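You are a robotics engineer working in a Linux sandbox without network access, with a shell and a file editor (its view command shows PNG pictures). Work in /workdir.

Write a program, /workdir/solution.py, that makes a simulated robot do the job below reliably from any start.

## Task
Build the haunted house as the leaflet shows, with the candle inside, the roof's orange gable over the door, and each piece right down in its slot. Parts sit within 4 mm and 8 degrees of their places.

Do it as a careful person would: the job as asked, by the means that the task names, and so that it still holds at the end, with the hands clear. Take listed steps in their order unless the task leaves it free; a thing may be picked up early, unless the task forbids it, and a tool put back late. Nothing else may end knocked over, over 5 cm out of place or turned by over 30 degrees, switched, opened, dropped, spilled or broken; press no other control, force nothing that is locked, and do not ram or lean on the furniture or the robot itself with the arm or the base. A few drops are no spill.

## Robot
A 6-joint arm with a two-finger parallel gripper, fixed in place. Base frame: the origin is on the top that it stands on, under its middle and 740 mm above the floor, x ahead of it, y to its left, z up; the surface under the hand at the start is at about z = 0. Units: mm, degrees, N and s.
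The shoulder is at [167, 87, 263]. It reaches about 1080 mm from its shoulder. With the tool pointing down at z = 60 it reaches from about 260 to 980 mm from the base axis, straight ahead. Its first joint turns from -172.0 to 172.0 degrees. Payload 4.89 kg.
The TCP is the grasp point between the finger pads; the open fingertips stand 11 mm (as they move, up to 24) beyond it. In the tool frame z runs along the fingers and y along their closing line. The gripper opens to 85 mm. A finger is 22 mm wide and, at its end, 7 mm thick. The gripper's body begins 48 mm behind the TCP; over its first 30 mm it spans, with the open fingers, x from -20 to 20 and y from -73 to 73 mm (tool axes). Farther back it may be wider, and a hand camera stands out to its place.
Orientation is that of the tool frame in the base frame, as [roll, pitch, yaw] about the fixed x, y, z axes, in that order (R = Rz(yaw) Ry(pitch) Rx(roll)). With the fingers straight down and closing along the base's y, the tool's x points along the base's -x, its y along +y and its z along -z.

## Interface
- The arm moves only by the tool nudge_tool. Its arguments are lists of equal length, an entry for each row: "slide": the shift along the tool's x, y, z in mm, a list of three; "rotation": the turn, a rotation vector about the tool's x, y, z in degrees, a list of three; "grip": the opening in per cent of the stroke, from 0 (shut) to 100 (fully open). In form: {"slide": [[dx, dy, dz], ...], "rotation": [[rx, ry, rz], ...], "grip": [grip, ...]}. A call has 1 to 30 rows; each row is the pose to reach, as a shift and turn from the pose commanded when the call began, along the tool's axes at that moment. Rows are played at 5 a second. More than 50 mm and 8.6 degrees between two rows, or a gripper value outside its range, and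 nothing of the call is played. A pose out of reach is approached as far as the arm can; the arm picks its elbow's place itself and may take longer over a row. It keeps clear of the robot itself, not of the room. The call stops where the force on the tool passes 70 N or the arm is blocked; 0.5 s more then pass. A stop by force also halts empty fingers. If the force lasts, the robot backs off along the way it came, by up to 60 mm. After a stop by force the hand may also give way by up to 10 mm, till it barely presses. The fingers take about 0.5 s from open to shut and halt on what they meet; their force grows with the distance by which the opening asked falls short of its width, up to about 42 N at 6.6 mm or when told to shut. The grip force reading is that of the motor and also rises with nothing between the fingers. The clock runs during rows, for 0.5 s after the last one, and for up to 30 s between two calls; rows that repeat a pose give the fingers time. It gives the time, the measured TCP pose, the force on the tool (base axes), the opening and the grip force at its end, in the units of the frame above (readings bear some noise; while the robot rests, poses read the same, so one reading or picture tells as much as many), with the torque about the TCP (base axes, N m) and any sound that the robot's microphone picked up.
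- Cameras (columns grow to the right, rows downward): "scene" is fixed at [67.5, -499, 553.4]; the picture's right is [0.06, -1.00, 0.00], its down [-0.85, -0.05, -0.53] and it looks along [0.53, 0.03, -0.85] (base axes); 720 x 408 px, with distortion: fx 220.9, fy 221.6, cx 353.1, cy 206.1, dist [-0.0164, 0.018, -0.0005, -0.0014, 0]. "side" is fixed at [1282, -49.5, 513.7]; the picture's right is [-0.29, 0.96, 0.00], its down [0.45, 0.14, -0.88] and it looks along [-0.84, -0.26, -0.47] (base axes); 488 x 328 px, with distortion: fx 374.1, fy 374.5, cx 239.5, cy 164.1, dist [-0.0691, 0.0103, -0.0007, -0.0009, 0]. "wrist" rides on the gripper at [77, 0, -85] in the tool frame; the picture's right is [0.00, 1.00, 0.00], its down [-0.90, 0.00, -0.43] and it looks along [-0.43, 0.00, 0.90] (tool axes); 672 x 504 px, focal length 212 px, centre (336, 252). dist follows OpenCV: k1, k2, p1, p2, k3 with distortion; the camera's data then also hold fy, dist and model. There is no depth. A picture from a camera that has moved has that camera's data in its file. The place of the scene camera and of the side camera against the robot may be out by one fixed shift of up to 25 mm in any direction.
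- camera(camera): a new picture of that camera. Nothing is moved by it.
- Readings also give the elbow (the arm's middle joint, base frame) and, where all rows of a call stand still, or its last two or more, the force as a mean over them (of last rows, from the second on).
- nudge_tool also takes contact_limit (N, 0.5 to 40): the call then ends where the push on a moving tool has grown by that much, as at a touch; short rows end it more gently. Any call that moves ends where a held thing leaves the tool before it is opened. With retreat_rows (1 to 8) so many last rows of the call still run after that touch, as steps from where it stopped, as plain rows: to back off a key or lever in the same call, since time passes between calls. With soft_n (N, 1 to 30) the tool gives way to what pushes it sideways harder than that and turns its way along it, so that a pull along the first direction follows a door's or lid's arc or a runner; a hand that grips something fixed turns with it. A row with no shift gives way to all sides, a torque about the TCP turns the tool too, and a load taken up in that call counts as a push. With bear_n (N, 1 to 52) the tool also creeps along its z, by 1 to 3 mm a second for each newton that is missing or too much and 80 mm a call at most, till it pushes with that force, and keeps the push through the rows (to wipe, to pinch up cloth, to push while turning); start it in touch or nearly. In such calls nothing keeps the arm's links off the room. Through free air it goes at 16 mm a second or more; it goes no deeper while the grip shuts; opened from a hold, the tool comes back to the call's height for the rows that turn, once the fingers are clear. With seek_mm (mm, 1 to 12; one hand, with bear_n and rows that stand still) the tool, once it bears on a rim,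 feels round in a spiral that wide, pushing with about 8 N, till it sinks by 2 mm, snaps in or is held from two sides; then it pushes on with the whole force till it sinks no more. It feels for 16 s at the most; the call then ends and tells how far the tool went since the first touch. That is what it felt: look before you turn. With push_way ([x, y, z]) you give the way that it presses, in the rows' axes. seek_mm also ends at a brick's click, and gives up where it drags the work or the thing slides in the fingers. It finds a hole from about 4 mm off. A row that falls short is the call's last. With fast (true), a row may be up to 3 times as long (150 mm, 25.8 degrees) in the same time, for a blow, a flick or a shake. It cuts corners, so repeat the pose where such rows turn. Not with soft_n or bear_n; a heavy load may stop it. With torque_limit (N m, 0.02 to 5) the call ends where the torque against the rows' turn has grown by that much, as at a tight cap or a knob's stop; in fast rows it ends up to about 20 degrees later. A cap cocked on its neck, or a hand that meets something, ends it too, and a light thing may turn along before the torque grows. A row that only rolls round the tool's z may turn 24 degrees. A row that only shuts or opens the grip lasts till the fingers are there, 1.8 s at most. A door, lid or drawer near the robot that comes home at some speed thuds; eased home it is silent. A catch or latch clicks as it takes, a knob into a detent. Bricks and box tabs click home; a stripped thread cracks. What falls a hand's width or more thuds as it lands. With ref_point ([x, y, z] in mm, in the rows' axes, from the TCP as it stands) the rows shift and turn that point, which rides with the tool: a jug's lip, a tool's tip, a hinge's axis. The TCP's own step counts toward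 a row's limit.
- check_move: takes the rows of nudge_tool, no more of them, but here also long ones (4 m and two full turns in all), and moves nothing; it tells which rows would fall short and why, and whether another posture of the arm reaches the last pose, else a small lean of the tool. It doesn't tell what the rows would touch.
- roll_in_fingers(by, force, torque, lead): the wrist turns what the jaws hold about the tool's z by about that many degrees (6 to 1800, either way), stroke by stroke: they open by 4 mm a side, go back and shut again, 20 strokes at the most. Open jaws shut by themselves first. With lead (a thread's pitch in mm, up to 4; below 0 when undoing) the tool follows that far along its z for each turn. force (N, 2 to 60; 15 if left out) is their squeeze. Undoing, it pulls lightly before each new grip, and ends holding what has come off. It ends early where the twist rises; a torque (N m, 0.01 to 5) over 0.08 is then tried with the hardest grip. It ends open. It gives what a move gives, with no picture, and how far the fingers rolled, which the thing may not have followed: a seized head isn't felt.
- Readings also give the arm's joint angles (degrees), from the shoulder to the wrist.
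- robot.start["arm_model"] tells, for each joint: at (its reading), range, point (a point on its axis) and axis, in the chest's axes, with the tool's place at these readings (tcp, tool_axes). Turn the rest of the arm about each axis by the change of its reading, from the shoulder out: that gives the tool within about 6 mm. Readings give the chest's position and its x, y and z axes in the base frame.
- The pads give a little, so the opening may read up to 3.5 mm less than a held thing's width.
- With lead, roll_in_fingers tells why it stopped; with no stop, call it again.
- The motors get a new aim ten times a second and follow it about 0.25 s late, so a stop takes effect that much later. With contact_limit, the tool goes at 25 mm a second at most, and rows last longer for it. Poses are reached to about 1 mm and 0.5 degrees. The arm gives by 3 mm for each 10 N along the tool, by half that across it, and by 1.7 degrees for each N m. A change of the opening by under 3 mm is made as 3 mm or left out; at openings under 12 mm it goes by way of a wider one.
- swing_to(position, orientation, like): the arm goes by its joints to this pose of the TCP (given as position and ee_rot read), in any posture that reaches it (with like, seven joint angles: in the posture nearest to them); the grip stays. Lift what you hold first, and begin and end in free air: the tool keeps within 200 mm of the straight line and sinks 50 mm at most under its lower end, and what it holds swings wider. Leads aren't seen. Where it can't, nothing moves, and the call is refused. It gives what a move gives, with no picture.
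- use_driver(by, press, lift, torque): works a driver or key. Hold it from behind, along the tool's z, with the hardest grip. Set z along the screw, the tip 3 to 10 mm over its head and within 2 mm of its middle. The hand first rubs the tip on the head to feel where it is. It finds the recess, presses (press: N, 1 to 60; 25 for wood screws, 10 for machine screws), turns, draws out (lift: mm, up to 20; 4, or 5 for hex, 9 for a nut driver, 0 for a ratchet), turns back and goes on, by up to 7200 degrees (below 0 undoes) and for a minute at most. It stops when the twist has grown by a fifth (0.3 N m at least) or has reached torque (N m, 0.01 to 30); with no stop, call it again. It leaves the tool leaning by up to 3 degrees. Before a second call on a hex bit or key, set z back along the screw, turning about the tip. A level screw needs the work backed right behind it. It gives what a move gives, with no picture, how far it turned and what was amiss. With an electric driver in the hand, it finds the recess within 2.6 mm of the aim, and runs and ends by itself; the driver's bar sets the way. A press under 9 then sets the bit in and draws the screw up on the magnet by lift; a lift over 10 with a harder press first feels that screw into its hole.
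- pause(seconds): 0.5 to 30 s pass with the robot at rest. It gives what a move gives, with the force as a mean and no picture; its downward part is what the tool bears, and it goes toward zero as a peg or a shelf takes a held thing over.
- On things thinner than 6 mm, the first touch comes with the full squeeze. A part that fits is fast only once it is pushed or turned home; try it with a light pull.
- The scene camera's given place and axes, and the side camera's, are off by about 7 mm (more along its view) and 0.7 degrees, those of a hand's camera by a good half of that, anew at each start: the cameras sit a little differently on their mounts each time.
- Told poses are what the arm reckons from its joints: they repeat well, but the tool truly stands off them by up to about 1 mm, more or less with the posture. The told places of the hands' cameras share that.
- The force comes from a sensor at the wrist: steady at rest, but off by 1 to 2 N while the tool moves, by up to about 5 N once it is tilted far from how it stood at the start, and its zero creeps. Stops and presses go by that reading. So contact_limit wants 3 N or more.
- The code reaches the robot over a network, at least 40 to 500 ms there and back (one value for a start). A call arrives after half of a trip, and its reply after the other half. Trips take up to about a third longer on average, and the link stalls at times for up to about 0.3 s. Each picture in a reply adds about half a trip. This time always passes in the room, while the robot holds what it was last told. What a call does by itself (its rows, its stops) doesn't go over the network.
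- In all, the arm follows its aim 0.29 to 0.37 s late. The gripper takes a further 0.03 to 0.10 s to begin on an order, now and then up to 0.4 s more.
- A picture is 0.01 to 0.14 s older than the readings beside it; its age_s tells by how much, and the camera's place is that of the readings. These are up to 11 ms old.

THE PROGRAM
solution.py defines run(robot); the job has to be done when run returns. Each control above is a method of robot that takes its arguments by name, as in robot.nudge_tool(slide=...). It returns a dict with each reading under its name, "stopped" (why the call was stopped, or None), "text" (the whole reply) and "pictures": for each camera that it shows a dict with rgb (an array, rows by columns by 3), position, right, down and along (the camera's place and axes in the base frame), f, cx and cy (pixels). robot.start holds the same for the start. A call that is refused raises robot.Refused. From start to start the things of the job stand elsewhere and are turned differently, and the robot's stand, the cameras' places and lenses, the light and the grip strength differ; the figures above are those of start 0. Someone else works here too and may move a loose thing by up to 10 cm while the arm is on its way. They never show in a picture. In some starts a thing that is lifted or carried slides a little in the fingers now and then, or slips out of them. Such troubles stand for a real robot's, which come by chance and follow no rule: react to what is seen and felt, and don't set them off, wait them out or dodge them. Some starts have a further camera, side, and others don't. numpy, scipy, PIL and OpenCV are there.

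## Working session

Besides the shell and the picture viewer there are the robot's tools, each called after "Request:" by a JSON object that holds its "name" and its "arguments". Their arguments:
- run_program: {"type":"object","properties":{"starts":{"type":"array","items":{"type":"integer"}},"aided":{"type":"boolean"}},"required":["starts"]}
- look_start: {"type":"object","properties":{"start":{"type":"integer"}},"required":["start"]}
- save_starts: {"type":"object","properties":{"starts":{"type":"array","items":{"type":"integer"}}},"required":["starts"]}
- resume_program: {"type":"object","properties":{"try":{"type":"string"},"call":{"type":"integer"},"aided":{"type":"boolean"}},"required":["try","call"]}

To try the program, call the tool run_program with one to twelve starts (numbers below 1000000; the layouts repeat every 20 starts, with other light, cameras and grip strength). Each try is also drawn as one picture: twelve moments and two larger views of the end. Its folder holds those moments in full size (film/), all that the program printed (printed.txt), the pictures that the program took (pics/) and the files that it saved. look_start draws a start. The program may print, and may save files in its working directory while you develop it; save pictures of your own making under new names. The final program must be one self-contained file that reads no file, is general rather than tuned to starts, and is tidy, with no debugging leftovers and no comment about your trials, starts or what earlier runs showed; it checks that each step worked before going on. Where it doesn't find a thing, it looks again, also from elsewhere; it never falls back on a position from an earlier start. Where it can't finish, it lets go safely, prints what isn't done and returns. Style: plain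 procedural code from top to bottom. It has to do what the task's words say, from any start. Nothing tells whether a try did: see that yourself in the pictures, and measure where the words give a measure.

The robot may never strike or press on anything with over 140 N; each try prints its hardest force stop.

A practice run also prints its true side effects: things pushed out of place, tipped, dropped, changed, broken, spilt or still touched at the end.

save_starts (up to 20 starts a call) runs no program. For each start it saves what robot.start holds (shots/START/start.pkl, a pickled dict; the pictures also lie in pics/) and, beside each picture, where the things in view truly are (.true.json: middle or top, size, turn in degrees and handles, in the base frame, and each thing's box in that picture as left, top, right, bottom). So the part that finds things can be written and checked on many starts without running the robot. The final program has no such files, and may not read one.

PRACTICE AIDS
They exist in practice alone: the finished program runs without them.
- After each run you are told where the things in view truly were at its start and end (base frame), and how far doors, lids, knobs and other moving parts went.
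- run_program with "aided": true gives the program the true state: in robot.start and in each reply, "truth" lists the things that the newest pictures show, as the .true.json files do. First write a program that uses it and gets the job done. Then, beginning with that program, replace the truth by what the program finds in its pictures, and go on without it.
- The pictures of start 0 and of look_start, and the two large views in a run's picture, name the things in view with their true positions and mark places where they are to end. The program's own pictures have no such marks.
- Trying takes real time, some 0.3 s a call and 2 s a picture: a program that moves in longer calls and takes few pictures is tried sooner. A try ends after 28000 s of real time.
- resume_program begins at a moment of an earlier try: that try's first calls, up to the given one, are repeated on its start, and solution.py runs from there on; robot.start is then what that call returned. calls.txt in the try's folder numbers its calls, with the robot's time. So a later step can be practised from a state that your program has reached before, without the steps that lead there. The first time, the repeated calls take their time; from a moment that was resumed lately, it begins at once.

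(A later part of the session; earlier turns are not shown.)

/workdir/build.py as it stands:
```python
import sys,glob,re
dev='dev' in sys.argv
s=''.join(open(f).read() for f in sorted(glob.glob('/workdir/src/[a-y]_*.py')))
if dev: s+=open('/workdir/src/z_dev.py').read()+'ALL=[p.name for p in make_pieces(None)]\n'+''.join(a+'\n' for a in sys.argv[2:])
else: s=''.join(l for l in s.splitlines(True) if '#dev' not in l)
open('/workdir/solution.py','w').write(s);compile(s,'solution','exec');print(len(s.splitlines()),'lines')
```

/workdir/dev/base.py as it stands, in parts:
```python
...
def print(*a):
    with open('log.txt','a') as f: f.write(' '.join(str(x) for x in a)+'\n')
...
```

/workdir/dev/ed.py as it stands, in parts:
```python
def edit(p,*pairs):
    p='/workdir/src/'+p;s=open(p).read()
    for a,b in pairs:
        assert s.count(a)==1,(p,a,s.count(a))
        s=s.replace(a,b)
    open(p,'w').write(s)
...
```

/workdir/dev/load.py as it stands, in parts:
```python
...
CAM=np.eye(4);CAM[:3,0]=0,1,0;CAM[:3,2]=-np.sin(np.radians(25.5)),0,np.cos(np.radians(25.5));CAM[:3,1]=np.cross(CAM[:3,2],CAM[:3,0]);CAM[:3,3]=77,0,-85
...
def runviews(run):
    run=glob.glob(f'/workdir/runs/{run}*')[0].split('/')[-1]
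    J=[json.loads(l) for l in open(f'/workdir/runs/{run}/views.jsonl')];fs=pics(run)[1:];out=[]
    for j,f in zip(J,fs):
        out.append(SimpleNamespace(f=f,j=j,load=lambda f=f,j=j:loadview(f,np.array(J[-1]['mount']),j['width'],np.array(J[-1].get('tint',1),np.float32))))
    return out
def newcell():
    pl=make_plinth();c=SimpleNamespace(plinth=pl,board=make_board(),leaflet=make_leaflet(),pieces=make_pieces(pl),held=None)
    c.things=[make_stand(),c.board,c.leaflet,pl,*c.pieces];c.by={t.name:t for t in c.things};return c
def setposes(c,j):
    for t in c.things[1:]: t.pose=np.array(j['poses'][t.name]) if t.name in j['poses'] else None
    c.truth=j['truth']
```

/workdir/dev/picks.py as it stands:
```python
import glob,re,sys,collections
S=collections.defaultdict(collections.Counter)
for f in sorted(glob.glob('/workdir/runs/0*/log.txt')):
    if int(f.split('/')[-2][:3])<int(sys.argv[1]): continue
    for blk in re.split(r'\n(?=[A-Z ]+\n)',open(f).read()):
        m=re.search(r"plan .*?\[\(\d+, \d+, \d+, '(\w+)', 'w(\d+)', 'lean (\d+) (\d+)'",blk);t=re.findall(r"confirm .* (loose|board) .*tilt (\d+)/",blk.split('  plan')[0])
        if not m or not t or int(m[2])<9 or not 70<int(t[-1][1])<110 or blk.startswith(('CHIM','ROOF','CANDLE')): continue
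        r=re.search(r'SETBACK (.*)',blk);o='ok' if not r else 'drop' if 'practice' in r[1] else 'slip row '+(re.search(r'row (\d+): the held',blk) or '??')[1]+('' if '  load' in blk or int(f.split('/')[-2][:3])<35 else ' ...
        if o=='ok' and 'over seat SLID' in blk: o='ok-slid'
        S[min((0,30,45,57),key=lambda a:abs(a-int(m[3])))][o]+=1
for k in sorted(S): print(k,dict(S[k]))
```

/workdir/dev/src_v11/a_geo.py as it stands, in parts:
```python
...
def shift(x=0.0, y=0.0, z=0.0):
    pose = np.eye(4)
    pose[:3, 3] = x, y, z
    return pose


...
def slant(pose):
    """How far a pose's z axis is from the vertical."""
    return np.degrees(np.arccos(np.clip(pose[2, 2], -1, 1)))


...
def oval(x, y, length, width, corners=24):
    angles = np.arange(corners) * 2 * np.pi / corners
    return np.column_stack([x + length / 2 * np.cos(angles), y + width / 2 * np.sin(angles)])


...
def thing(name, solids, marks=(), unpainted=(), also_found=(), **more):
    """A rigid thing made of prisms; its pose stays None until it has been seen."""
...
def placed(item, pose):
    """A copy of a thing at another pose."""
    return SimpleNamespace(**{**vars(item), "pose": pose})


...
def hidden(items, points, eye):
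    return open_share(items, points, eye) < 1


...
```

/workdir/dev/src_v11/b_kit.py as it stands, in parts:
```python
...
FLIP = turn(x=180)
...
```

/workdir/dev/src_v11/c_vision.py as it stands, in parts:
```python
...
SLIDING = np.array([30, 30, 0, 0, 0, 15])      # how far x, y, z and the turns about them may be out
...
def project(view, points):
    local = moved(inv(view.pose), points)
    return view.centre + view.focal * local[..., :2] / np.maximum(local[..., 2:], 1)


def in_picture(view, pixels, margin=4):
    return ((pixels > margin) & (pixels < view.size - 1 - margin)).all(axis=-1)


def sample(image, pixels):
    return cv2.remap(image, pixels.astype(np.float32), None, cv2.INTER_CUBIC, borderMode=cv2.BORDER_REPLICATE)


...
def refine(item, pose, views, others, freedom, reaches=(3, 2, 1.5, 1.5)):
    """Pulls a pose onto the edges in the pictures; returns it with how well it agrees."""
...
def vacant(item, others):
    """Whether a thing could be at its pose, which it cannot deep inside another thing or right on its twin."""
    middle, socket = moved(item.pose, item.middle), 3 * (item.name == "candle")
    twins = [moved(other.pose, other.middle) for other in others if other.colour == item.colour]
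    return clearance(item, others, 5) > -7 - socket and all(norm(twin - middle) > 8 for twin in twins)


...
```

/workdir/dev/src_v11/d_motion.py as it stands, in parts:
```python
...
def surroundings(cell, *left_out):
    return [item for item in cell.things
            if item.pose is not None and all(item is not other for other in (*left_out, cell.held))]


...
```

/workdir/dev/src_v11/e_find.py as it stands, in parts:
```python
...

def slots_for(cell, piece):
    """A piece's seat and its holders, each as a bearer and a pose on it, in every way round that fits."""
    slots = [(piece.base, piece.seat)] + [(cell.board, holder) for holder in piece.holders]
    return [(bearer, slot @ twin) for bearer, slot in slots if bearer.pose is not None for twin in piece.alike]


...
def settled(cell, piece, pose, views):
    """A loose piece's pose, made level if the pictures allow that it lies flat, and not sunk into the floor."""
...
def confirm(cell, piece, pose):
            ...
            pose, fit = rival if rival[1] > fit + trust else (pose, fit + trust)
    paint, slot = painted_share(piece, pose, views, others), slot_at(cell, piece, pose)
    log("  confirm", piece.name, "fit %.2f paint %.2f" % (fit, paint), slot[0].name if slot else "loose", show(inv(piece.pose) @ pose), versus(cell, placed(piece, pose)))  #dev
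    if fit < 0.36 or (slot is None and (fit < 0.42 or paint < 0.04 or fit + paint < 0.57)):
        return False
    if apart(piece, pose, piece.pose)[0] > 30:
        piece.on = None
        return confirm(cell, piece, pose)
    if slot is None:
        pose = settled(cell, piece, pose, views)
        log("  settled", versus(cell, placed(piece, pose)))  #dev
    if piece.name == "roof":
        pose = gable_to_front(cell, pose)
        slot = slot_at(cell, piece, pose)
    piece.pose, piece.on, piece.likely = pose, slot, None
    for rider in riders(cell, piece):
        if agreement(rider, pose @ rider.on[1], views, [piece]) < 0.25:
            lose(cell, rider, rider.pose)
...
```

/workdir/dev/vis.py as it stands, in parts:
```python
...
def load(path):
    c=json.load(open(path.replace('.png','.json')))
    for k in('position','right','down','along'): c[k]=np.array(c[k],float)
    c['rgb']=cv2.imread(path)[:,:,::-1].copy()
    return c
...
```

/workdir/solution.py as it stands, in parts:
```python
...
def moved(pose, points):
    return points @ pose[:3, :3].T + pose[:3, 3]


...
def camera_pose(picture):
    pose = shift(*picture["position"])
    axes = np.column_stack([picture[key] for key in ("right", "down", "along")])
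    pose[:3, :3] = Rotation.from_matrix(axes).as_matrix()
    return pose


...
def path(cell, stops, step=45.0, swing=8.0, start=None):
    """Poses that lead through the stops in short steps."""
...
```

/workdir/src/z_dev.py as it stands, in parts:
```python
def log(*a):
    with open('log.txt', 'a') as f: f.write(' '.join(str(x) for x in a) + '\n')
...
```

Request:
{"name": "run_program", "arguments": {"starts": [342,345,352], "aided": true}}

```text
start 342: the program ran to its end; ended at 248 s after 132 calls; force stops 0; side effects: none; picture: runs/040_start342/film.png
truly, at the start (base frame, mm): house plinth middle [491.0, 61.0, 15.0], turned -135.0 degrees; door wall middle [738.0, 117.0, 80.0], turned -135.0 degrees; window wall middle [841.0, 220.0, 80.0], turned -135.0 degrees; side wall middle [678.0, 177.0, 45.0], turned -135.0 degrees; side wall middle [781.0, 280.0, 45.0], turned -135.0 degrees; flameless candle middle [536.0, 298.0, 32.0], turned -101.0 degrees; house roof middle [399.0, -180.0, 52.0], turned -135.0 degrees; chimney middle [748.0, 467.0, 11.0], turned -36.0 degrees; wooden bat middle [317.0, -56.0, 33.0], turned -135.0 degrees; tree trunk middle [317.0, -296.0, 55.0], turned -135.0 degrees; tree crown middle [254.0, -233.0, 68.0], turned -135.0 degrees; picket fence middle [604.0, 216.0, 33.0], turned -135.0 degrees; picket fence middle [671.0, 284.0, 33.0], turned -135.0 degrees; gravestone middle [735.0, 347.0, 33.0], turned -135.0 degrees; wooden ghost middle [250.0, -123.0, 40.0], turned -135.0 degrees; house board middle [505.0, 47.0, 9.0], turned -135.0 degrees
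truly, at the end (base frame, mm): house plinth middle [491.0, 61.0, 15.0], turned -135.0 degrees; door wall middle [738.0, 117.0, 80.0], turned -135.0 degrees; window wall middle [841.0, 220.0, 80.0], turned -135.0 degrees; side wall middle [678.0, 177.0, 45.0], turned -135.0 degrees; side wall middle [781.0, 280.0, 45.0], turned -135.0 degrees; flameless candle middle [537.0, 71.0, 38.0], turned 173.0 degrees; house roof middle [399.0, -180.0, 52.0], turned -135.0 degrees; chimney middle [748.0, 467.0, 11.0], turned -36.0 degrees; wooden bat middle [317.0, -56.0, 33.0], turned -135.0 degrees; tree trunk middle [317.0, -296.0, 55.0], turned -135.0 degrees; tree crown middle [254.0, -233.0, 68.0], turned -135.0 degrees; picket fence middle [604.0, 216.0, 33.0], turned -135.0 degrees; picket fence middle [671.0, 284.0, 33.0], turned -135.0 degrees; gravestone middle [735.0, 347.0, 33.0], turned -135.0 degrees; wooden ghost middle [250.0, -123.0, 40.0], turned -135.0 degrees; house board middle [505.0, 47.0, 9.0], turned -135.0 degrees
Not done: door wall, window wall, right wall, left wall, roof, bat, chimney, trunk, crown, gravestone, ghost, right fence, left fence.

start 345: the program ran to its end; ended at 585 s after 331 calls; force stops 0; side effects: none; picture: runs/040_start345/film.png
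truly, at the start (base frame, mm): house plinth middle [490.0, -304.0, 15.0], turned 180.0 degrees; door wall middle [705.0, -439.0, 80.0], turned 180.0 degrees; window wall middle [850.0, -439.0, 80.0], turned -180.0 degrees; side wall middle [705.0, -354.0, 45.0], turned 180.0 degrees; side wall middle [850.0, -354.0, 45.0], turned 180.0 degrees; flameless candle middle [614.0, -155.0, 30.0], turned 155.0 degrees; house roof middle [255.0, -409.0, 52.0], turned 180.0 degrees; chimney middle [931.0, -192.0, 23.0], turned -61.0 degrees; wooden bat middle [285.0, -264.0, 33.0], turned 180.0 degrees; tree trunk middle [115.0, -434.0, 55.0], turned 180.0 degrees; tree crown middle [115.0, -344.0, 68.0], turned -180.0 degrees; picket fence middle [680.0, -274.0, 33.0], turned 180.0 degrees; picket fence middle [775.0, -274.0, 33.0], turned 180.0 degrees; gravestone middle [865.0, -274.0, 33.0], turned 180.0 degrees; wooden ghost middle [190.0, -264.0, 40.0], turned 180.0 degrees; house board middle [490.0, -324.0, 9.0], turned 180.0 degrees
truly, at the end (base frame, mm): house plinth middle [490.0, -304.0, 15.0], turned 180.0 degrees; door wall middle [705.0, -439.0, 80.0], turned 180.0 degrees; window wall middle [850.0, -439.0, 80.0], turned 180.0 degrees; side wall middle [705.0, -354.0, 45.0], turned 180.0 degrees; side wall middle [850.0, -354.0, 45.0], turned 180.0 degrees; flameless candle middle [531.0, -329.0, 38.0], turned 146.0 degrees; house roof middle [255.0, -409.0, 52.0], turned 180.0 degrees; chimney middle [931.0, -192.0, 23.0], turned -61.0 degrees; wooden bat middle [285.0, -264.0, 33.0], turned 180.0 degrees; tree trunk middle [115.0, -434.0, 55.0], turned 180.0 degrees; tree crown middle [115.0, -344.0, 68.0], turned 180.0 degrees; picket fence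 middle [680.0, -274.0, 33.0], turned 180.0 degrees; picket fence middle [775.0, -274.0, 33.0], turned 180.0 degrees; gravestone middle [865.0, -274.0, 33.0], turned 180.0 degrees; wooden ghost middle [190.0, -264.0, 40.0], turned 180.0 degrees; house board middle [490.0, -324.0, 9.0], turned 180.0 degrees
Setback: the candle would not go down into its place.
Setback: the candle would not go down into its place.
Not done: door wall, window wall, right wall, left wall, roof, bat, chimney, trunk, crown, gravestone, ghost, right fence, left fence.

start 352: the program ran to its end; ended at 247 s after 129 calls; force stops 0; side effects: none; picture: runs/040_start352/film.png
truly, at the start (base frame, mm): house plinth middle [455.0, 25.0, 15.0], turned -135.0 degrees; door wall middle [703.0, 82.0, 80.0], turned -135.0 degrees; window wall middle [805.0, 184.0, 80.0], turned -135.0 degrees; side wall middle [643.0, 142.0, 45.0], turned -135.0 degrees; side wall middle [745.0, 245.0, 45.0], turned -135.0 degrees; flameless candle middle [439.0, 222.0, 30.0], turned 178.0 degrees; house roof middle [343.0, -224.0, 52.0], turned -45.0 degrees; chimney middle [632.0, 312.0, 29.0], turned 107.0 degrees; wooden bat middle [282.0, -91.0, 33.0], turned -135.0 degrees; tree trunk middle [282.0, -332.0, 55.0], turned -135.0 degrees; tree crown middle [218.0, -268.0, 68.0], turned -135.0 degrees; picket fence middle [569.0, 181.0, 33.0], turned -135.0 degrees; picket fence middle [636.0, 248.0, 33.0], turned -135.0 degrees; gravestone middle [699.0, 312.0, 33.0], turned -135.0 degrees; wooden ghost middle [215.0, -158.0, 40.0], turned -135.0 degrees; house board middle [470.0, 11.0, 9.0], turned -135.0 degrees
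truly, at the end (base frame, mm): house plinth middle [455.0, 25.0, 15.0], turned -135.0 degrees; door wall middle [703.0, 82.0, 80.0], turned -135.0 degrees; window wall middle [805.0, 184.0, 80.0], turned -135.0 degrees; side wall middle [643.0, 142.0, 45.0], turned -135.0 degrees; side wall middle [745.0, 244.0, 45.0], turned -135.0 degrees; flameless candle middle [501.0, 36.0, 38.0], turned 175.0 degrees; house roof middle [343.0, -224.0, 52.0], turned -45.0 degrees; chimney middle [632.0, 312.0, 29.0], turned 107.0 degrees; wooden bat middle [282.0, -91.0, 33.0], turned -135.0 degrees; tree trunk middle [282.0, -332.0, 55.0], turned -135.0 degrees; tree crown middle [218.0, -268.0, 68.0], turned -135.0 degrees; picket fence middle [569.0, 181.0, 33.0], turned -135.0 degrees; picket fence middle [636.0, 248.0, 33.0], turned -135.0 degrees; gravestone middle [699.0, 312.0, 33.0], turned -135.0 degrees; wooden ghost middle [215.0, -158.0, 40.0], turned -135.0 degrees; house board middle [470.0, 11.0, 9.0], turned -135.0 degrees
Not done: door wall, window wall, right wall, left wall, roof, bat, chimney, trunk, crown, gravestone, ghost, right fence, left fence.
```

```bash
cd /workdir && for s in 342 352; do echo == $s; grep -v "^FINAL" runs/040_start$s/log.txt | cut -c1-260 | head -40; done; echo == 345; grep -v "^FINAL" runs/040_start345/log.txt | cut -c1-260 | head -45; python dev/picks.py 2>/dev/null | grep -i candle | tail -30
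```

```text
== 342
plinth search [0.85, 0.3, 0.38]
calib 6 [-1.6  2.6  3.7] [0.05 0.47 0.2 ] 0.89 err [ 0.5 -0.6  0. ] yaw -0.1 tilt 0/0
tint [1.0317005 1.0186664 0.9457199] off centre -0.35
board 0.64 (-0.3 0.1 0.0 | 0.0 0.0 0.0)
survey candle [0.68, 0.66, 0.35, 0.32] err [0.4 0.1 0. ] yaw 145.0 tilt 0/0
survey roof [0.74, 0.37, 0.27, 0.28] err [ 0.1 -0.  -0.3] yaw 0.1 tilt 0/0
survey chimney [0.66, 0.38, 0.35, 0.35] err [ 1.  -0.9 -0.8] yaw 0.6 tilt 84/85
CANDLE
  confirm candle fit 0.84 paint 0.89 loose (0.2 0.2 33.8 | 178.6 -8.1 1.0) err [  1.    0.1 -18.2] yaw 139.9 tilt 179/0
  settled err [  1.    0.1 -18.2] yaw 139.9 tilt 179/0
  plan candle tested 43 1 [('LAY', 24, 'w36')]
  hover candle 0.74 (-0.7 -0.1 -0.0 | 0.0 0.0 -0.0)
  shut F=[-0.1, 2.7, 3.3] w=35.6 g=33 off (0.4 0.0 -0.1 | 0.0 0.1 -0.2)
  gripped SLID d=[ 13.3   0.5 -12.5] tilt 179/1 w=35.6 fit 0.94
  way out [ 0. 20.  4.]
  load candle 1.1
  gap 19.8 (-15.0 -0.4 -13.0 | 0.1 0.1 0.0) F=[-2.7, -2.3, -1.0] w=35.6 g=33 STOP
CANDLE
     short: [296. 225. 149.] row 3, 4 (row 3: the arm would meet the robot's body; short by 10.0 mm and 6.0 degrees; no clear posture reaches the last pose from here; it does with the tool turned by [-13.0, -4.0, -6.0] degrees ab
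     short: [309. 203. 149.] row 6, 7 (row 6: the arm would meet the robot's body; short by 10.0 mm and 16.0 degrees; no clear posture reaches the last pose from here; it does with the tool turned by [-14.0, 1.0, -4.0] degrees ab
  confirm candle fit 0.60 paint 0.73 loose (-2.4 -0.6 34.0 | -178.4 1.0 -7.5) err [ 0.6 -0.4  0.3] yaw -167.4 tilt 90/91
  settled err [ 0.6 -0.4  0.3] yaw -167.4 tilt 90/91
  plan candle tested 46 4 [(12, 108, 7, 'table', 'w36', 'lean 45 45', 'room 4.5 3.6'), (7, 14, 1, 'seat', 'w36', 'lean 0 0', 'room 8.0 5.5')]
  hover candle 0.58 (-0.0 -0.4 -2.1 | 0.0 -0.0 -0.0)
  shut F=[-2.9, -2.0, -0.6] w=35.6 g=33 off (-0.0 -0.1 -0.4 | 0.1 0.1 0.0)
  gripped ok d=[ 0.2 -0.3  0.2] tilt 90/91 w=35.6 fit 0.51
  load candle 1.1
  over seat ok d=[0.2 1.3 0.8] tilt 0/1 w=35.6
  slide (-1.1 -0.0 2.1 | -0.0 6.8 -0.0) 64 0.65 0.43
  measured SLID d=[ 0.2  1.3 -0.5] tilt 7/1 w=35.6
  gap 0.8 (0.7 0.4 -0.4 | 0.4 0.8 0.0) F=[0.6, 2.5, 4.2] w=35.6 g=33 STOP
CANDLE
  confirm candle fit 0.75 paint 0.79 loose (3.0 0.4 -1.1 | 0.4 -1.3 2.0) err [ 0.4 -0.  -0.2] yaw 142.2 tilt 1/0
  settled err [ 0.4 -0.  -0.2] yaw 142.2 tilt 1/0
  plan candle tested 4 2 [(12, 14, 1, 'seat', 'w36', 'lean 1 0', 'room 8.0 5.5')]
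  hover candle 0.76 (0.2 0.0 -0.0 | 0.0 -0.0 0.0)
  shut F=[-0.5, 0.0, 0.6] w=35.2 g=32 off (-0.2 -0.1 -0.0 | -0.1 -0.1 0.1)
  gripped ok d=[ 0.3  0.6 -0.2] tilt 1/0 w=35.2 fit 0.59
  load candle -0.1
  over seat ok d=[0.7 0.  0.2] tilt 0/0 w=35.2
== 352
plinth search [0.79, 0.39, 0.28]
calib 6 [-0.5 -0.6 -1.7] [-0.17  0.11  0.04] 0.85 err [-0.   0.3  0. ] yaw -0.1 tilt 0/0
tint [0.97511476 1.0015937  1.0212144 ] off centre 0.04
board 0.63 (-0.4 0.1 0.0 | 0.0 0.0 0.0)
survey candle [0.62, 0.61, 0.61, 0.52] err [-0.5  0.5 -0.7] yaw -91.4 tilt 17/18
survey roof [0.66, 0.66, 0.3, 0.28] err [-0.7 -0.4 -0.1] yaw 179.8 tilt 0/0
survey chimney [0.65, 0.3, 0.22, 0.22] err [ 0.1  0.5 -0.3] yaw -0.0 tilt 1/0
CANDLE
  confirm candle fit 0.82 paint 0.87 loose (-0.2 -0.1 33.5 | 170.7 -51.5 -0.5) err [  3.9  -3.8 -18.2] yaw -124.1 tilt 162/18
  settled err [  3.9  -3.8 -18.2] yaw -124.1 tilt 162/18
  plan candle tested 10 1 [('LAY', 29, 'w36')]
  hover candle 0.83 (-0.4 -0.7 -0.2 | -0.0 0.0 -0.0)
  shut F=[0.0, -0.8, 0.6] w=35.5 g=30 off (0.7 0.0 -0.5 | 0.0 -0.0 -0.4)
  gripped SLID d=[ 13.1  -0.2 -13.7] tilt 162/18 w=35.5 fit 0.95
  way out [ 0. 14. 14.]
  load candle 0.8
  gap 19.5 (-15.2 0.2 -12.3 | 0.0 -0.1 -0.2) F=[0.0, 1.0, 1.3] w=35.5 g=31 STOP
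CANDLE
  confirm candle fit 0.72 paint 0.94 loose (-3.3 -0.5 32.2 | -39.1 174.0 3.1) err [-1.2 -0.2 -0.2] yaw -2.3 tilt 93/91
  settled err [-1.2 -0.2 -0.2] yaw -2.3 tilt 93/91
  plan candle tested 39 4 [(12, 117, 5, 'table', 'w36', 'lean 48 45', 'room 2.6 3.6'), (5, 19, 0, 'seat', 'w36', 'lean 0 0', 'room 8.0 5.5')]
  hover candle 0.53 (0.2 0.1 -2.2 | 0.0 -0.0 0.0)
  shut F=[-0.3, 0.8, 1.0] w=35.5 g=31 off (-0.1 0.1 -0.3 | 0.2 -0.0 0.1)
  gripped ok d=[-1.1  0.1  0.9] tilt 93/91 w=35.5 fit 0.50
  load candle 1.0
  over seat ok d=[ 0.1 -0.   0.6] tilt 0/2 w=35.5
  slide (-0.3 0.0 1.4 | 0.0 4.1 0.0) 61 0.68 0.39
  measured ok d=[-0.2 -0.  -0.3] tilt 4/2 w=35.5
  gap 0.7 (0.7 -0.5 -0.4 | 0.2 0.5 -0.2) F=[-1.0, -1.3, 0.5] w=35.5 g=31 STOP
CANDLE
  confirm candle fit 0.72 paint 0.79 loose (-1.7 1.0 -2.0 | 1.6 1.2 6.1) err [-0.5 -0.1 -1.2] yaw 45.4 tilt 2/0
  settled err [-0.6 -0.2 -0. ] yaw 49.9 tilt 2/0
  plan candle tested 4 2 [(12, 20, 0, 'seat', 'w36', 'lean 2 0', 'room 8.0 5.5')]
  hover candle 0.75 (0.2 -0.4 0.0 | -0.0 0.0 -0.0)
  shut F=[0.8, 0.1, -0.1] w=35.1 g=30 off (0.5 -0.6 0.0 | -0.1 0.1 -0.3)
  gripped ok d=[-0.6  0.3 -0. ] tilt 2/0 w=35.1 fit 0.53
  load candle 1.0
  over seat ok d=[ 0.2  0.3 -0.5] tilt 0/2 w=35.1
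  slide (-0.1 -0.0 0.0 | -0.0 0.0 -0.0) 99 0.63 0.63
  measured ok d=[ 0.2  0.3 -0.5] tilt 0/2 w=35.1
== 345
plinth search [0.79, 0.29, 0.3]
calib 6 [1.8 4.4 3.9] [-0.51 -0.01 -0.09] 0.85 err [ 0.3 -0.5  0. ] yaw -0.0 tilt 0/0
tint [0.9958597  1.0069809  0.99542373] off centre -0.11
board 0.6 (-0.3 0.3 0.0 | 0.0 0.0 0.0)
survey candle [0.39, 0.39, 0.32, 0.31] err [-0.1  0.5 -2.7] yaw 87.4 tilt 10/22
survey roof [0.71, 0.68, 0.28, 0.27] err [-0.2 -0.6 -0.1] yaw 0.1 tilt 0/0
survey chimney [0.62, 0.62, 0.34, 0.34] err [ 1.4 -1.2 -0.3] yaw -0.5 tilt 5/0
CANDLE
  confirm candle fit 0.82 paint 0.88 loose (-0.4 -0.4 36.3 | -115.6 122.1 -1.1) err [  0.5  -6.8 -16.8] yaw -3.1 tilt 158/22
  settled err [  0.5  -6.8 -16.8] yaw -3.1 tilt 158/22
  plan candle tested 6 1 [('LAY', 38, 'w36')]
  hover candle 0.79 (0.9 0.0 -0.2 | 0.0 0.0 -0.0)
  shut F=[1.5, -0.3, 0.6] w=35.7 g=21 off (0.7 0.3 -0.2 | -0.2 -0.2 -0.0)
  gripped SLID d=[ 12.9  -0.3 -12.8] tilt 158/21 w=35.7 fit 0.96
  load candle 0.8
     short: [444. -36.  77.] row 7 (row 7: the arm would meet the robot's body; short by 63.0 mm and 0.0 degrees; no clear posture reaches the last pose from here; it does with the tool turned by [-8.0, 5.0, -11.0] degrees about 
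  gap 18.9 (-14.4 -0.3 -12.2 | -0.0 0.2 -0.0) F=[-2.0, -0.8, 1.0] w=35.7 g=21 STOP
CANDLE
  confirm candle fit 0.69 paint 0.93 loose (2.9 -6.2 -0.5 | 1.7 4.4 20.7) err [  8.8 -16.2  -0.2] yaw 2.4 tilt 89/91
  settled err [  8.8 -16.2  -0.2] yaw 2.4 tilt 89/91
  plan candle tested 30 4 [(12, 85, 6, 'table', 'w36', 'lean 44 45', 'room 1.7 3.6'), (6, 15, 1, 'seat', 'w36', 'lean 0 0', 'room 8.0 5.5')]
  hover candle 0.58 (0.0 -0.2 -1.0 | 0.0 0.0 -0.0)
  shut F=[1.9, -0.5, 0.9] w=35.7 g=20 off (0.4 0.3 0.2 | 0.3 0.0 0.1)
  gripped SLID d=[14.1 -0.1 13.3] tilt 89/91 w=35.7 fit 0.60
  load candle 1.0
  over seat SLID d=[14.  -0.7 12.6] tilt 0/180 w=35.7
  slide (-0.6 0.0 0.8 | 0.0 -0.7 0.0) 69 0.53 0.47
  measured SLID d=[14.  -0.7 12.6] tilt 0/180 w=35.7
  gap 19.0 (-13.5 0.4 -13.3 | -0.2 -0.0 -0.1) F=[-2.2, -0.7, 0.3] w=35.7 g=21 STOP
  gap 19.3 (-13.7 -0.0 -13.6 | 0.1 -0.0 0.2) F=[-2.0, -0.8, 0.3] w=35.7 g=21 STOP
  felt SLID d=[-0.  -0.5  0. ] tilt 0/180 w=35.7
  over seat SLID d=[ 0.1 -0.   0.3] tilt 0/179 w=35.7
  slide (-0.3 0.0 0.6 | 0.0 -0.3 -0.0) 69 0.63 0.18
  measured SLID d=[14.1 -0.1 13.4] tilt 0/179 w=35.7
  gap 19.0 (-14.0 -0.5 -12.9 | 0.0 -0.1 0.1) F=[-1.6, -1.3, -0.1] w=35.7 g=21 STOP
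  gap 19.0 (-13.4 0.4 -13.5 | -0.1 0.0 -0.2) F=[-2.1, -0.7, -0.4] w=35.7 g=21 STOP
  felt SLID d=[ 0.7 -0.7 -0.7] tilt 0/179 w=35.7
  over seat SLID d=[ 1.  -0.4 -1. ] tilt 0/179 w=35.7
  slide (-0.3 0.0 0.6 | 0.0 -0.4 -0.0) 69 0.58 0.15
  measured SLID d=[14.4 -0.4 12.6] tilt 0/179 w=35.7
  gap 18.9 (-13.0 -0.1 -13.7 | -0.2 -0.2 0.1) F=[-1.6, -1.3, 0.1] w=35.7 g=20 STOP
SETBACK the candle would not go down into its place
  over seat SLID d=[13.7 -0.6 12.6] tilt 0/179 w=35.7
  slide (-0.4 0.0 0.5 | -0.0 -0.7 -0.0) 69 0.55 0.54
  measured SLID d=[13.7 -0.6 12.6] tilt 0/179 w=35.7
```

```bash
cd /workdir && cat dev/settle_test.py | head -40; cat dev/load.py | head -40; cat > /tmp/c.py <<'EOF'
import json,glob,cv2,numpy as np,sys
sys.path.insert(0,'/workdir')
import solution as S
ims=[]
for run in ['040_start342','040_start345','040_start352']:
    V=[json.loads(l) for l in open(f'runs/{run}/views.jsonl')]
    fs=sorted(glob.glob(f'runs/{run}/pics/*wrist.png'),key=lambda f:int(f.split('/')[-1].split('_')[0]))[1:]
    for v,f in zip(V,fs):
        t=[t for t in v['truth'] if 'candle' in t['name']]
        if not t or not 80<t[0]['tilt']<100 or v['held']: continue
        j=json.load(open(f[:-4]+'.json'))
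        P=S.camera_pose(j)@np.array(v['mount'])
        l=S.moved(np.linalg.inv(P),np.array(t[0]['centre']));u=(np.array([j['cx'],j['cy']])+j['f']*l[:2]/l[2]).astype(int)
        if l[2]>330 or u.min()<40 or u[1]>460 or u[0]>630: continue
        ims.append(cv2.resize(cv2.imread(f)[u[1]-40:u[1]+40,u[0]-40:u[0]+40],None,fx=3.2,fy=3.2,interpolation=cv2.INTER_CUBIC))
ims=ims[:15]
while len(ims)%5: ims.append(ims[0]*0)
cv2.imwrite('pics/a.png',np.vstack([np.hstack(ims[i:i+5]) for i in range(0,len(ims),5)]))
print(t)
EOF
python /tmp/c.py
```

```text
exec(open('dev/load.py').read())
c=newcell();seen=set()
for run in sys.argv[1:]:
    V=runviews(run)
    for a,b in zip(V,V[1:]):
        if a.j['held'] or not b.j['truth']: continue
        setposes(c,b.j)
        for p in c.pieces:
            if not p.flat or p.pose is None or abs(p.pose[2,1])<0.95 or a.j['poses'].get(p.name)!=b.j['poses'][p.name]: continue
            m=moved(p.pose,p.middle)
            if any(norm(moved(inv(np.array(v.j['tool'])@CAM@turn(x=0)),m)[0])>4 or not 225<norm(moved(inv(np.array(v.j['tool'])@CAM),m))<320 for v in (a,b)): continue
            t=true_of(c,p,p.pose);key=(run,p.name,tuple(t['centre']))
            if key in seen: continue
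            seen.add(key)
            views=[a.load(),b.load()];o=surroundings(c,p);pose,fit=refine(p,p.pose,views,o,ROCKING);new=settled(c,p,pose,views)
            e=lambda P:'z %+.1f tilt %+.0f'%(moved(P,p.middle)[2]-t['centre'][2],abs(slant(P)-90)-abs(t['tilt']-90))
            print(run[:3],run[-3:],p.name[:6],'true',t['tilt'],'fit %.2f>%.2f'%(fit,agreement(p,new,views,o)),e(pose),'|',e(new),'LEVEL' if abs(new[2,1])>0.9999 else '',flush=True)
import sys,glob,json,re,time,os
for f in sorted(glob.glob('/workdir/src/*.py')): exec(compile(open(f).read(),f,'exec'))
CAM=np.eye(4);CAM[:3,0]=0,1,0;CAM[:3,2]=-np.sin(np.radians(25.5)),0,np.cos(np.radians(25.5));CAM[:3,1]=np.cross(CAM[:3,2],CAM[:3,0]);CAM[:3,3]=77,0,-85
def loadview(f,mount=np.eye(4),w=85,tint=1):
    c=json.load(open(f.replace('.png','.json')));c['rgb']=cv2.imread(f)[:,:,::-1].copy()
    v=make_view(c,mount,tint,placed(jaws(round(w)),camera_pose(c)@inv(CAM)));v.raw=c['rgb'];v.name=f[-13:-10];return v
def overlay(item,pose,v,size=440,others=(),zoom=1.15,col=(0,255,255),im=None):
    P,uv,n=seen_edges(item,pose,v,others)
    c=project(v,moved(pose,item.corners)).clip(-50,700);m=(c.min(0)+c.max(0))/2;s=size/(np.ptp(c,axis=0).max()*zoom+4)
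    M=np.array([[-s,0,size/2+s*m[0]],[0,-s,size/2+s*m[1]]]);im=cv2.warpAffine(v.raw,M,(size,size),flags=cv2.INTER_CUBIC)
    im=np.clip(255*(im/230.)**0.7,0,255).astype('uint8');t=n[:,::-1]*[1,-1]*min(.7,4/s)
    for a,b in zip(uv-t,uv+t): cv2.line(im,tuple(((M@[*a,1])*16).astype(int)),tuple(((M@[*b,1])*16).astype(int)),col,1,cv2.LINE_AA,4)
    cv2.putText(im,v.name,(3,14),0,.5,(255,0,0));return im
def sheet(ims,cols,f='/workdir/pics/a.png'):
    ims=list(ims)
    while len(ims)%cols: ims.append(ims[0]*0)
    cv2.imwrite(f,np.vstack([np.hstack(ims[i:i+cols]) for i in range(0,len(ims),cols)])[:,:,::-1])
def pics(run): return sorted(glob.glob(f'/workdir/runs/{run}/pics/*wrist.png'),key=lambda f:int(f.split('/')[-1].split('_')[0]))
def runviews(run):
    run=glob.glob(f'/workdir/runs/{run}*')[0].split('/')[-1]
    J=[json.loads(l) for l in open(f'/workdir/runs/{run}/views.jsonl')];fs=pics(run)[1:];out=[]
    for j,f in zip(J,fs):
        out.append(SimpleNamespace(f=f,j=j,load=lambda f=f,j=j:loadview(f,np.array(J[-1]['mount']),j['width'],np.array(J[-1].get('tint',1),np.float32))))
    return out
def newcell():
    pl=make_plinth();c=SimpleNamespace(plinth=pl,board=make_board(),leaflet=make_leaflet(),pieces=make_pieces(pl),held=None)
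    c.things=[make_stand(),c.board,c.leaflet,pl,*c.pieces];c.by={t.name:t for t in c.things};return c
def setposes(c,j):
    for t in c.things[1:]: t.pose=np.array(j['poses'][t.name]) if t.name in j['poses'] else None
    c.truth=j['truth']
[{'name': 'flameless candle', 'centre': [501.0, 36.0, 38.0], 'size': [36.0, 36.0, 52.0], 'yaw': 175.0, 'tilt': 0, 'foot_top_z': [12.0, 64.0]}]
```

View /workdir/pics/a.png

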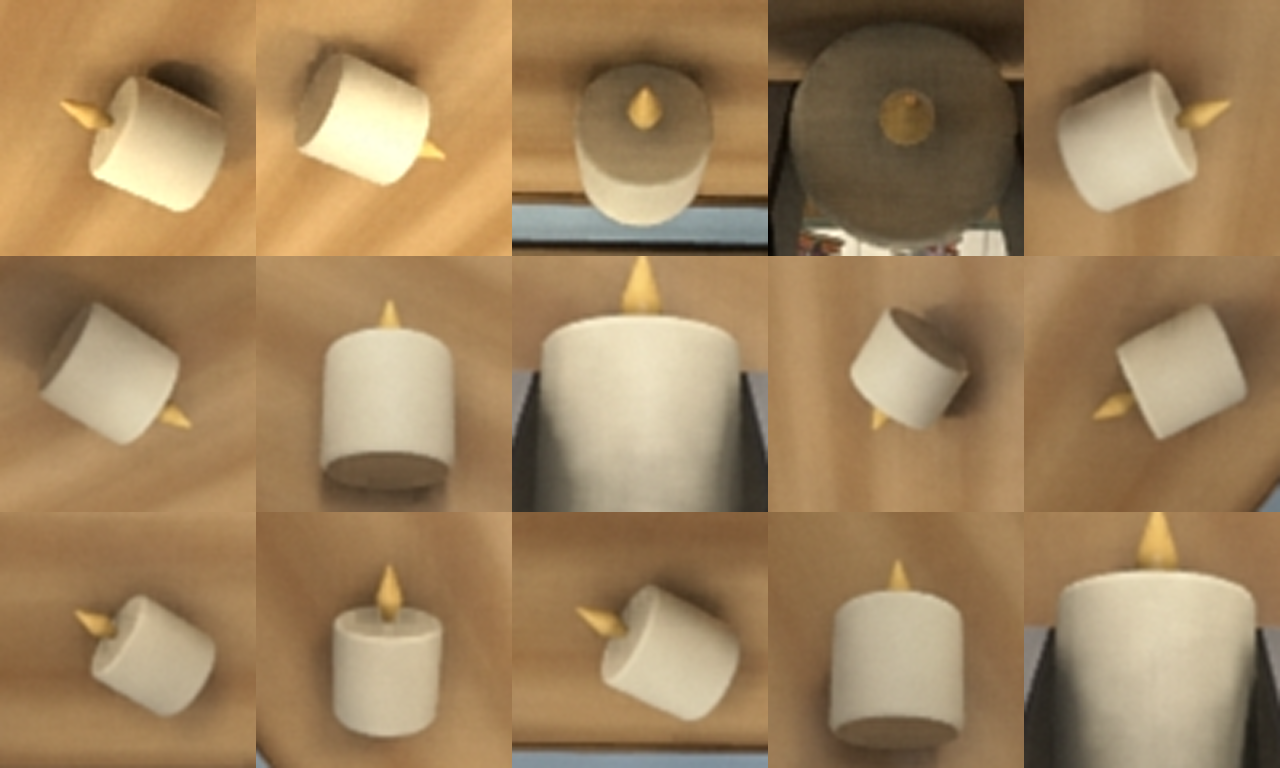

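```bash
cd /workdir && export OMP_NUM_THREADS=1 OPENBLAS_NUM_THREADS=1 && cat > /tmp/e.py <<'EOF'
exec(open('dev/ed.py').read())
edit('c_vision.py' if __import__('os').path.exists('src/c_vision.py') else __import__('glob').glob('src/c_*')[0][4:],
("""3 * (item.name == "candle")""","""3 * (item.name == "candle" and slant(item.pose) < 20)"""))
edit('e_find.py',
('''def slots_for(cell, piece):''','''def flame_shown(candle, views, others):
    """How clearly the pictures show a yellow spot where the candle's flame should be; below 0 if they deny it."""
    points, score = moved(candle.pose, np.array([[0, 0, z] for z in range(40, 48)])), 0
    wax = placed(thing("wax", candle.solids[:1]), candle.pose)
    ring = np.insert(oval(0, 0, 14, 14, 12), 2, 0, axis=1)
    for view in views:
        pixels = project(view, points[:, None] + np.vstack([np.zeros(3), ring @ view.pose[:3, :3].T]))
        red, green, blue = np.moveaxis(np.log(np.maximum(sample(view.rgb, pixels), 0) + 5), -1, 0)
        yellow = 2 * green - red - blue
        free = in_picture(view, pixels[:, 0]) & ~hidden([view.gripper, wax, *others], points, view.pose[:3, 3])
        score += np.clip(yellow[:, 0] - np.percentile(yellow[:, 1:], 60, axis=1) - 0.04, -0.04, 0.1) @ free
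    return score


def flame_on_top(candle, pose, views, others):
    """The candle's pose, turned end for end if the flame is at the other end."""
    ways = [placed(candle, way) for way in (pose, pose @ shift(z=candle.solids[0].high[2]) @ FLIP)]
    return max(ways, key=lambda way: (vacant(way, others), flame_shown(way, views, others))).pose


def slots_for(cell, piece):'''),
('''    if slot is None:
        pose = settled(''','''    if slot is None and piece.name == "candle":
        pose = flame_on_top(piece, pose, views, others)
    if slot is None:
        pose = settled('''))
EOF
python /tmp/e.py && cat > dev/flame_test.py <<'EOF'
exec(open('dev/load.py').read())
c=newcell();p=c.by['candle'];n=0
for run in sorted(glob.glob('runs/*/views.jsonl')):
    run=run.split('/')[1]
    try: V=runviews(run)
    except Exception: continue
    k=0
    for a,b in zip(V,V[2:]):
        if a.j['held'] or not a.j['truth'] or 'candle' not in b.j['poses'] or 'door wall' not in b.j['poses']: continue
        t=[t for t in a.j['truth'] if 'candle' in t['name']]
        if not t or t[0]['centre'][2]>35 and t[0]['tilt']<10: continue
        t=t[0];lying=t['tilt']>60
        if not lying and k>=1: continue
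        try: setposes(c,b.j)
        except Exception: continue
        ways=[p.pose,p.pose@shift(z=33.3)@FLIP];e=[norm(moved(w,np.array([0,0,26.]))-t['centre']) for w in ways]
        if min(e)>5: continue
        l=moved(inv(np.array(a.j['tool'])@CAM),np.array(t['centre']))
        if norm(l[:2])>0.25*l[2] or not 200<l[2]<340: continue
        v=a.load();o=surroundings(c,p);good=ways[int(np.argmin(e))];good,fit=refine(p,good,[v],o,SLIDING)
        if fit<0.4: continue
        k+=1
        s=[flame_shown(placed(p,w),[v],o) for w in (good,good@shift(z=33.3)@FLIP)]
        print(run,v.name,'lying' if lying else 'up',t['tilt'],'fit %.2f'%fit,np.round(s,2),'BAD' if s[0]<=s[1] else '',flush=True)
EOF
python dev/flame_test.py > /tmp/flame.txt; grep -c lying /tmp/flame.txt; grep lying /tmp/flame.txt | head -60; grep -c " up " /tmp/flame.txt; grep " up " /tmp/flame.txt | awk '{print $7,$8,$9,$10}' | tr '\n' ' '
```

```text
18
038_start272 083 lying 91 fit 0.78 [ 0.28 -0.32] 
038_start272 095 lying 91 fit 0.68 [ 0.8  -0.32] 
038_start272 099 lying 91 fit 0.80 [ 0.11 -0.32] 
038_start272 119 lying 91 fit 0.68 [ 0.79 -0.32] 
038_start272 123 lying 91 fit 0.81 [ 0.18 -0.32] 
040_start342 085 lying 91 fit 0.58 [ 0.79 -0.28] 
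040_start342 093 lying 91 fit 0.69 [ 0.53 -0.32] 
040_start345 086 lying 91 fit 0.69 [ 0.78 -0.29] 
040_start345 090 lying 91 fit 0.73 [ 0.68 -0.28] 
040_start345 197 lying 91 fit 0.68 [ 0.67 -0.32] 
040_start345 202 lying 91 fit 0.71 [ 0.8  -0.24] 
040_start345 206 lying 91 fit 0.63 [ 0.8  -0.27] 
040_start345 303 lying 91 fit 0.69 [ 0.77 -0.24] 
040_start345 308 lying 91 fit 0.76 [ 0.64 -0.12] 
040_start345 312 lying 91 fit 0.59 [ 0.72 -0.24] 
040_start345 316 lying 91 fit 0.71 [ 0.52 -0.32] 
040_start352 086 lying 91 fit 0.75 [ 0.8  -0.27] 
040_start352 090 lying 91 fit 0.73 [ 0.78 -0.28] 
85
[0.8 0. ]  [0.8 0. ]  [0.8 0. ]  [0.8 0. ]  [0.8 0. ]  [0.8 0. ]  [0.8 0. ]  [0.8 0. ]  [0.8 0. ]  [0.8 0. ]  [0.8 0. ]  [0.8 0. ]  [0.8 0. ]  [0.8 0. ]  [0.8 0. ]  [0.8 0. ]  [0.8 0. ]  [0.8 0. ]  [0.8 0. ]  [0.8 0. ]  [0.8 0. ]  [0.8 0. ]  [0.8 0. ]  [0.8 0. ]  [0.8 0. ]  [0.8 0. ]  [0.8 0. ]  [0.8 0. ]  [0.8 0. ]  [0.8 0. ]  [0.8 0. ]  [0.8 0. ]  [0.8 0. ]  [0.8 0. ]  [0.8 0. ]  [0.8 0. ]  [0.8 0. ]  [0.8 0. ]  [0.8 0. ]  [0.8 0. ]  [0.8 0. ]  [0.8 0. ]  [0.8 0. ]  [0.8 0. ]  [0.8 0. ]  [0.8 0. ]  [0.75 0. ]  [0.8 0. ]  [0.78 0. ]  [0.8 0. ]  [0.8 0. ]  [0.8 0. ]  [0.8 0. ]  [0.8 0. ]  [0.8 0. ]  [0.8 0. ]  [0.8 0. ]  [0.8 0. ]  [0.8 0. ]  [0.8 0. ]  [0.8 0. ]  [0.8 0. ]  [0.8 0. ]  [0.8 0. ]  [0.8 0. ]  [0.8 0. ]  [0.8 0. ]  [0.8 0. ]  [0.8 0. ]  [0.8 0. ]  [0.8 0. ]  [0.8 0. ]  [0.8 0. ]  [0.8 0. ]  [0.8 0. ]  [0.8 0. ]  [0.8 0. ]  [0.8 0. ]  [0.8 0. ]  [0.8 0. ]  [0.8 0. ]  [0.8 0. ]  [0.8 0. ]  [0.8 0. ]  [0.8 0. ]  
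```

```bash
cd /workdir && python build.py dev "DROPS=['candle','right wall','roof','bat','gravestone']"
```

```text
1806 lines
```

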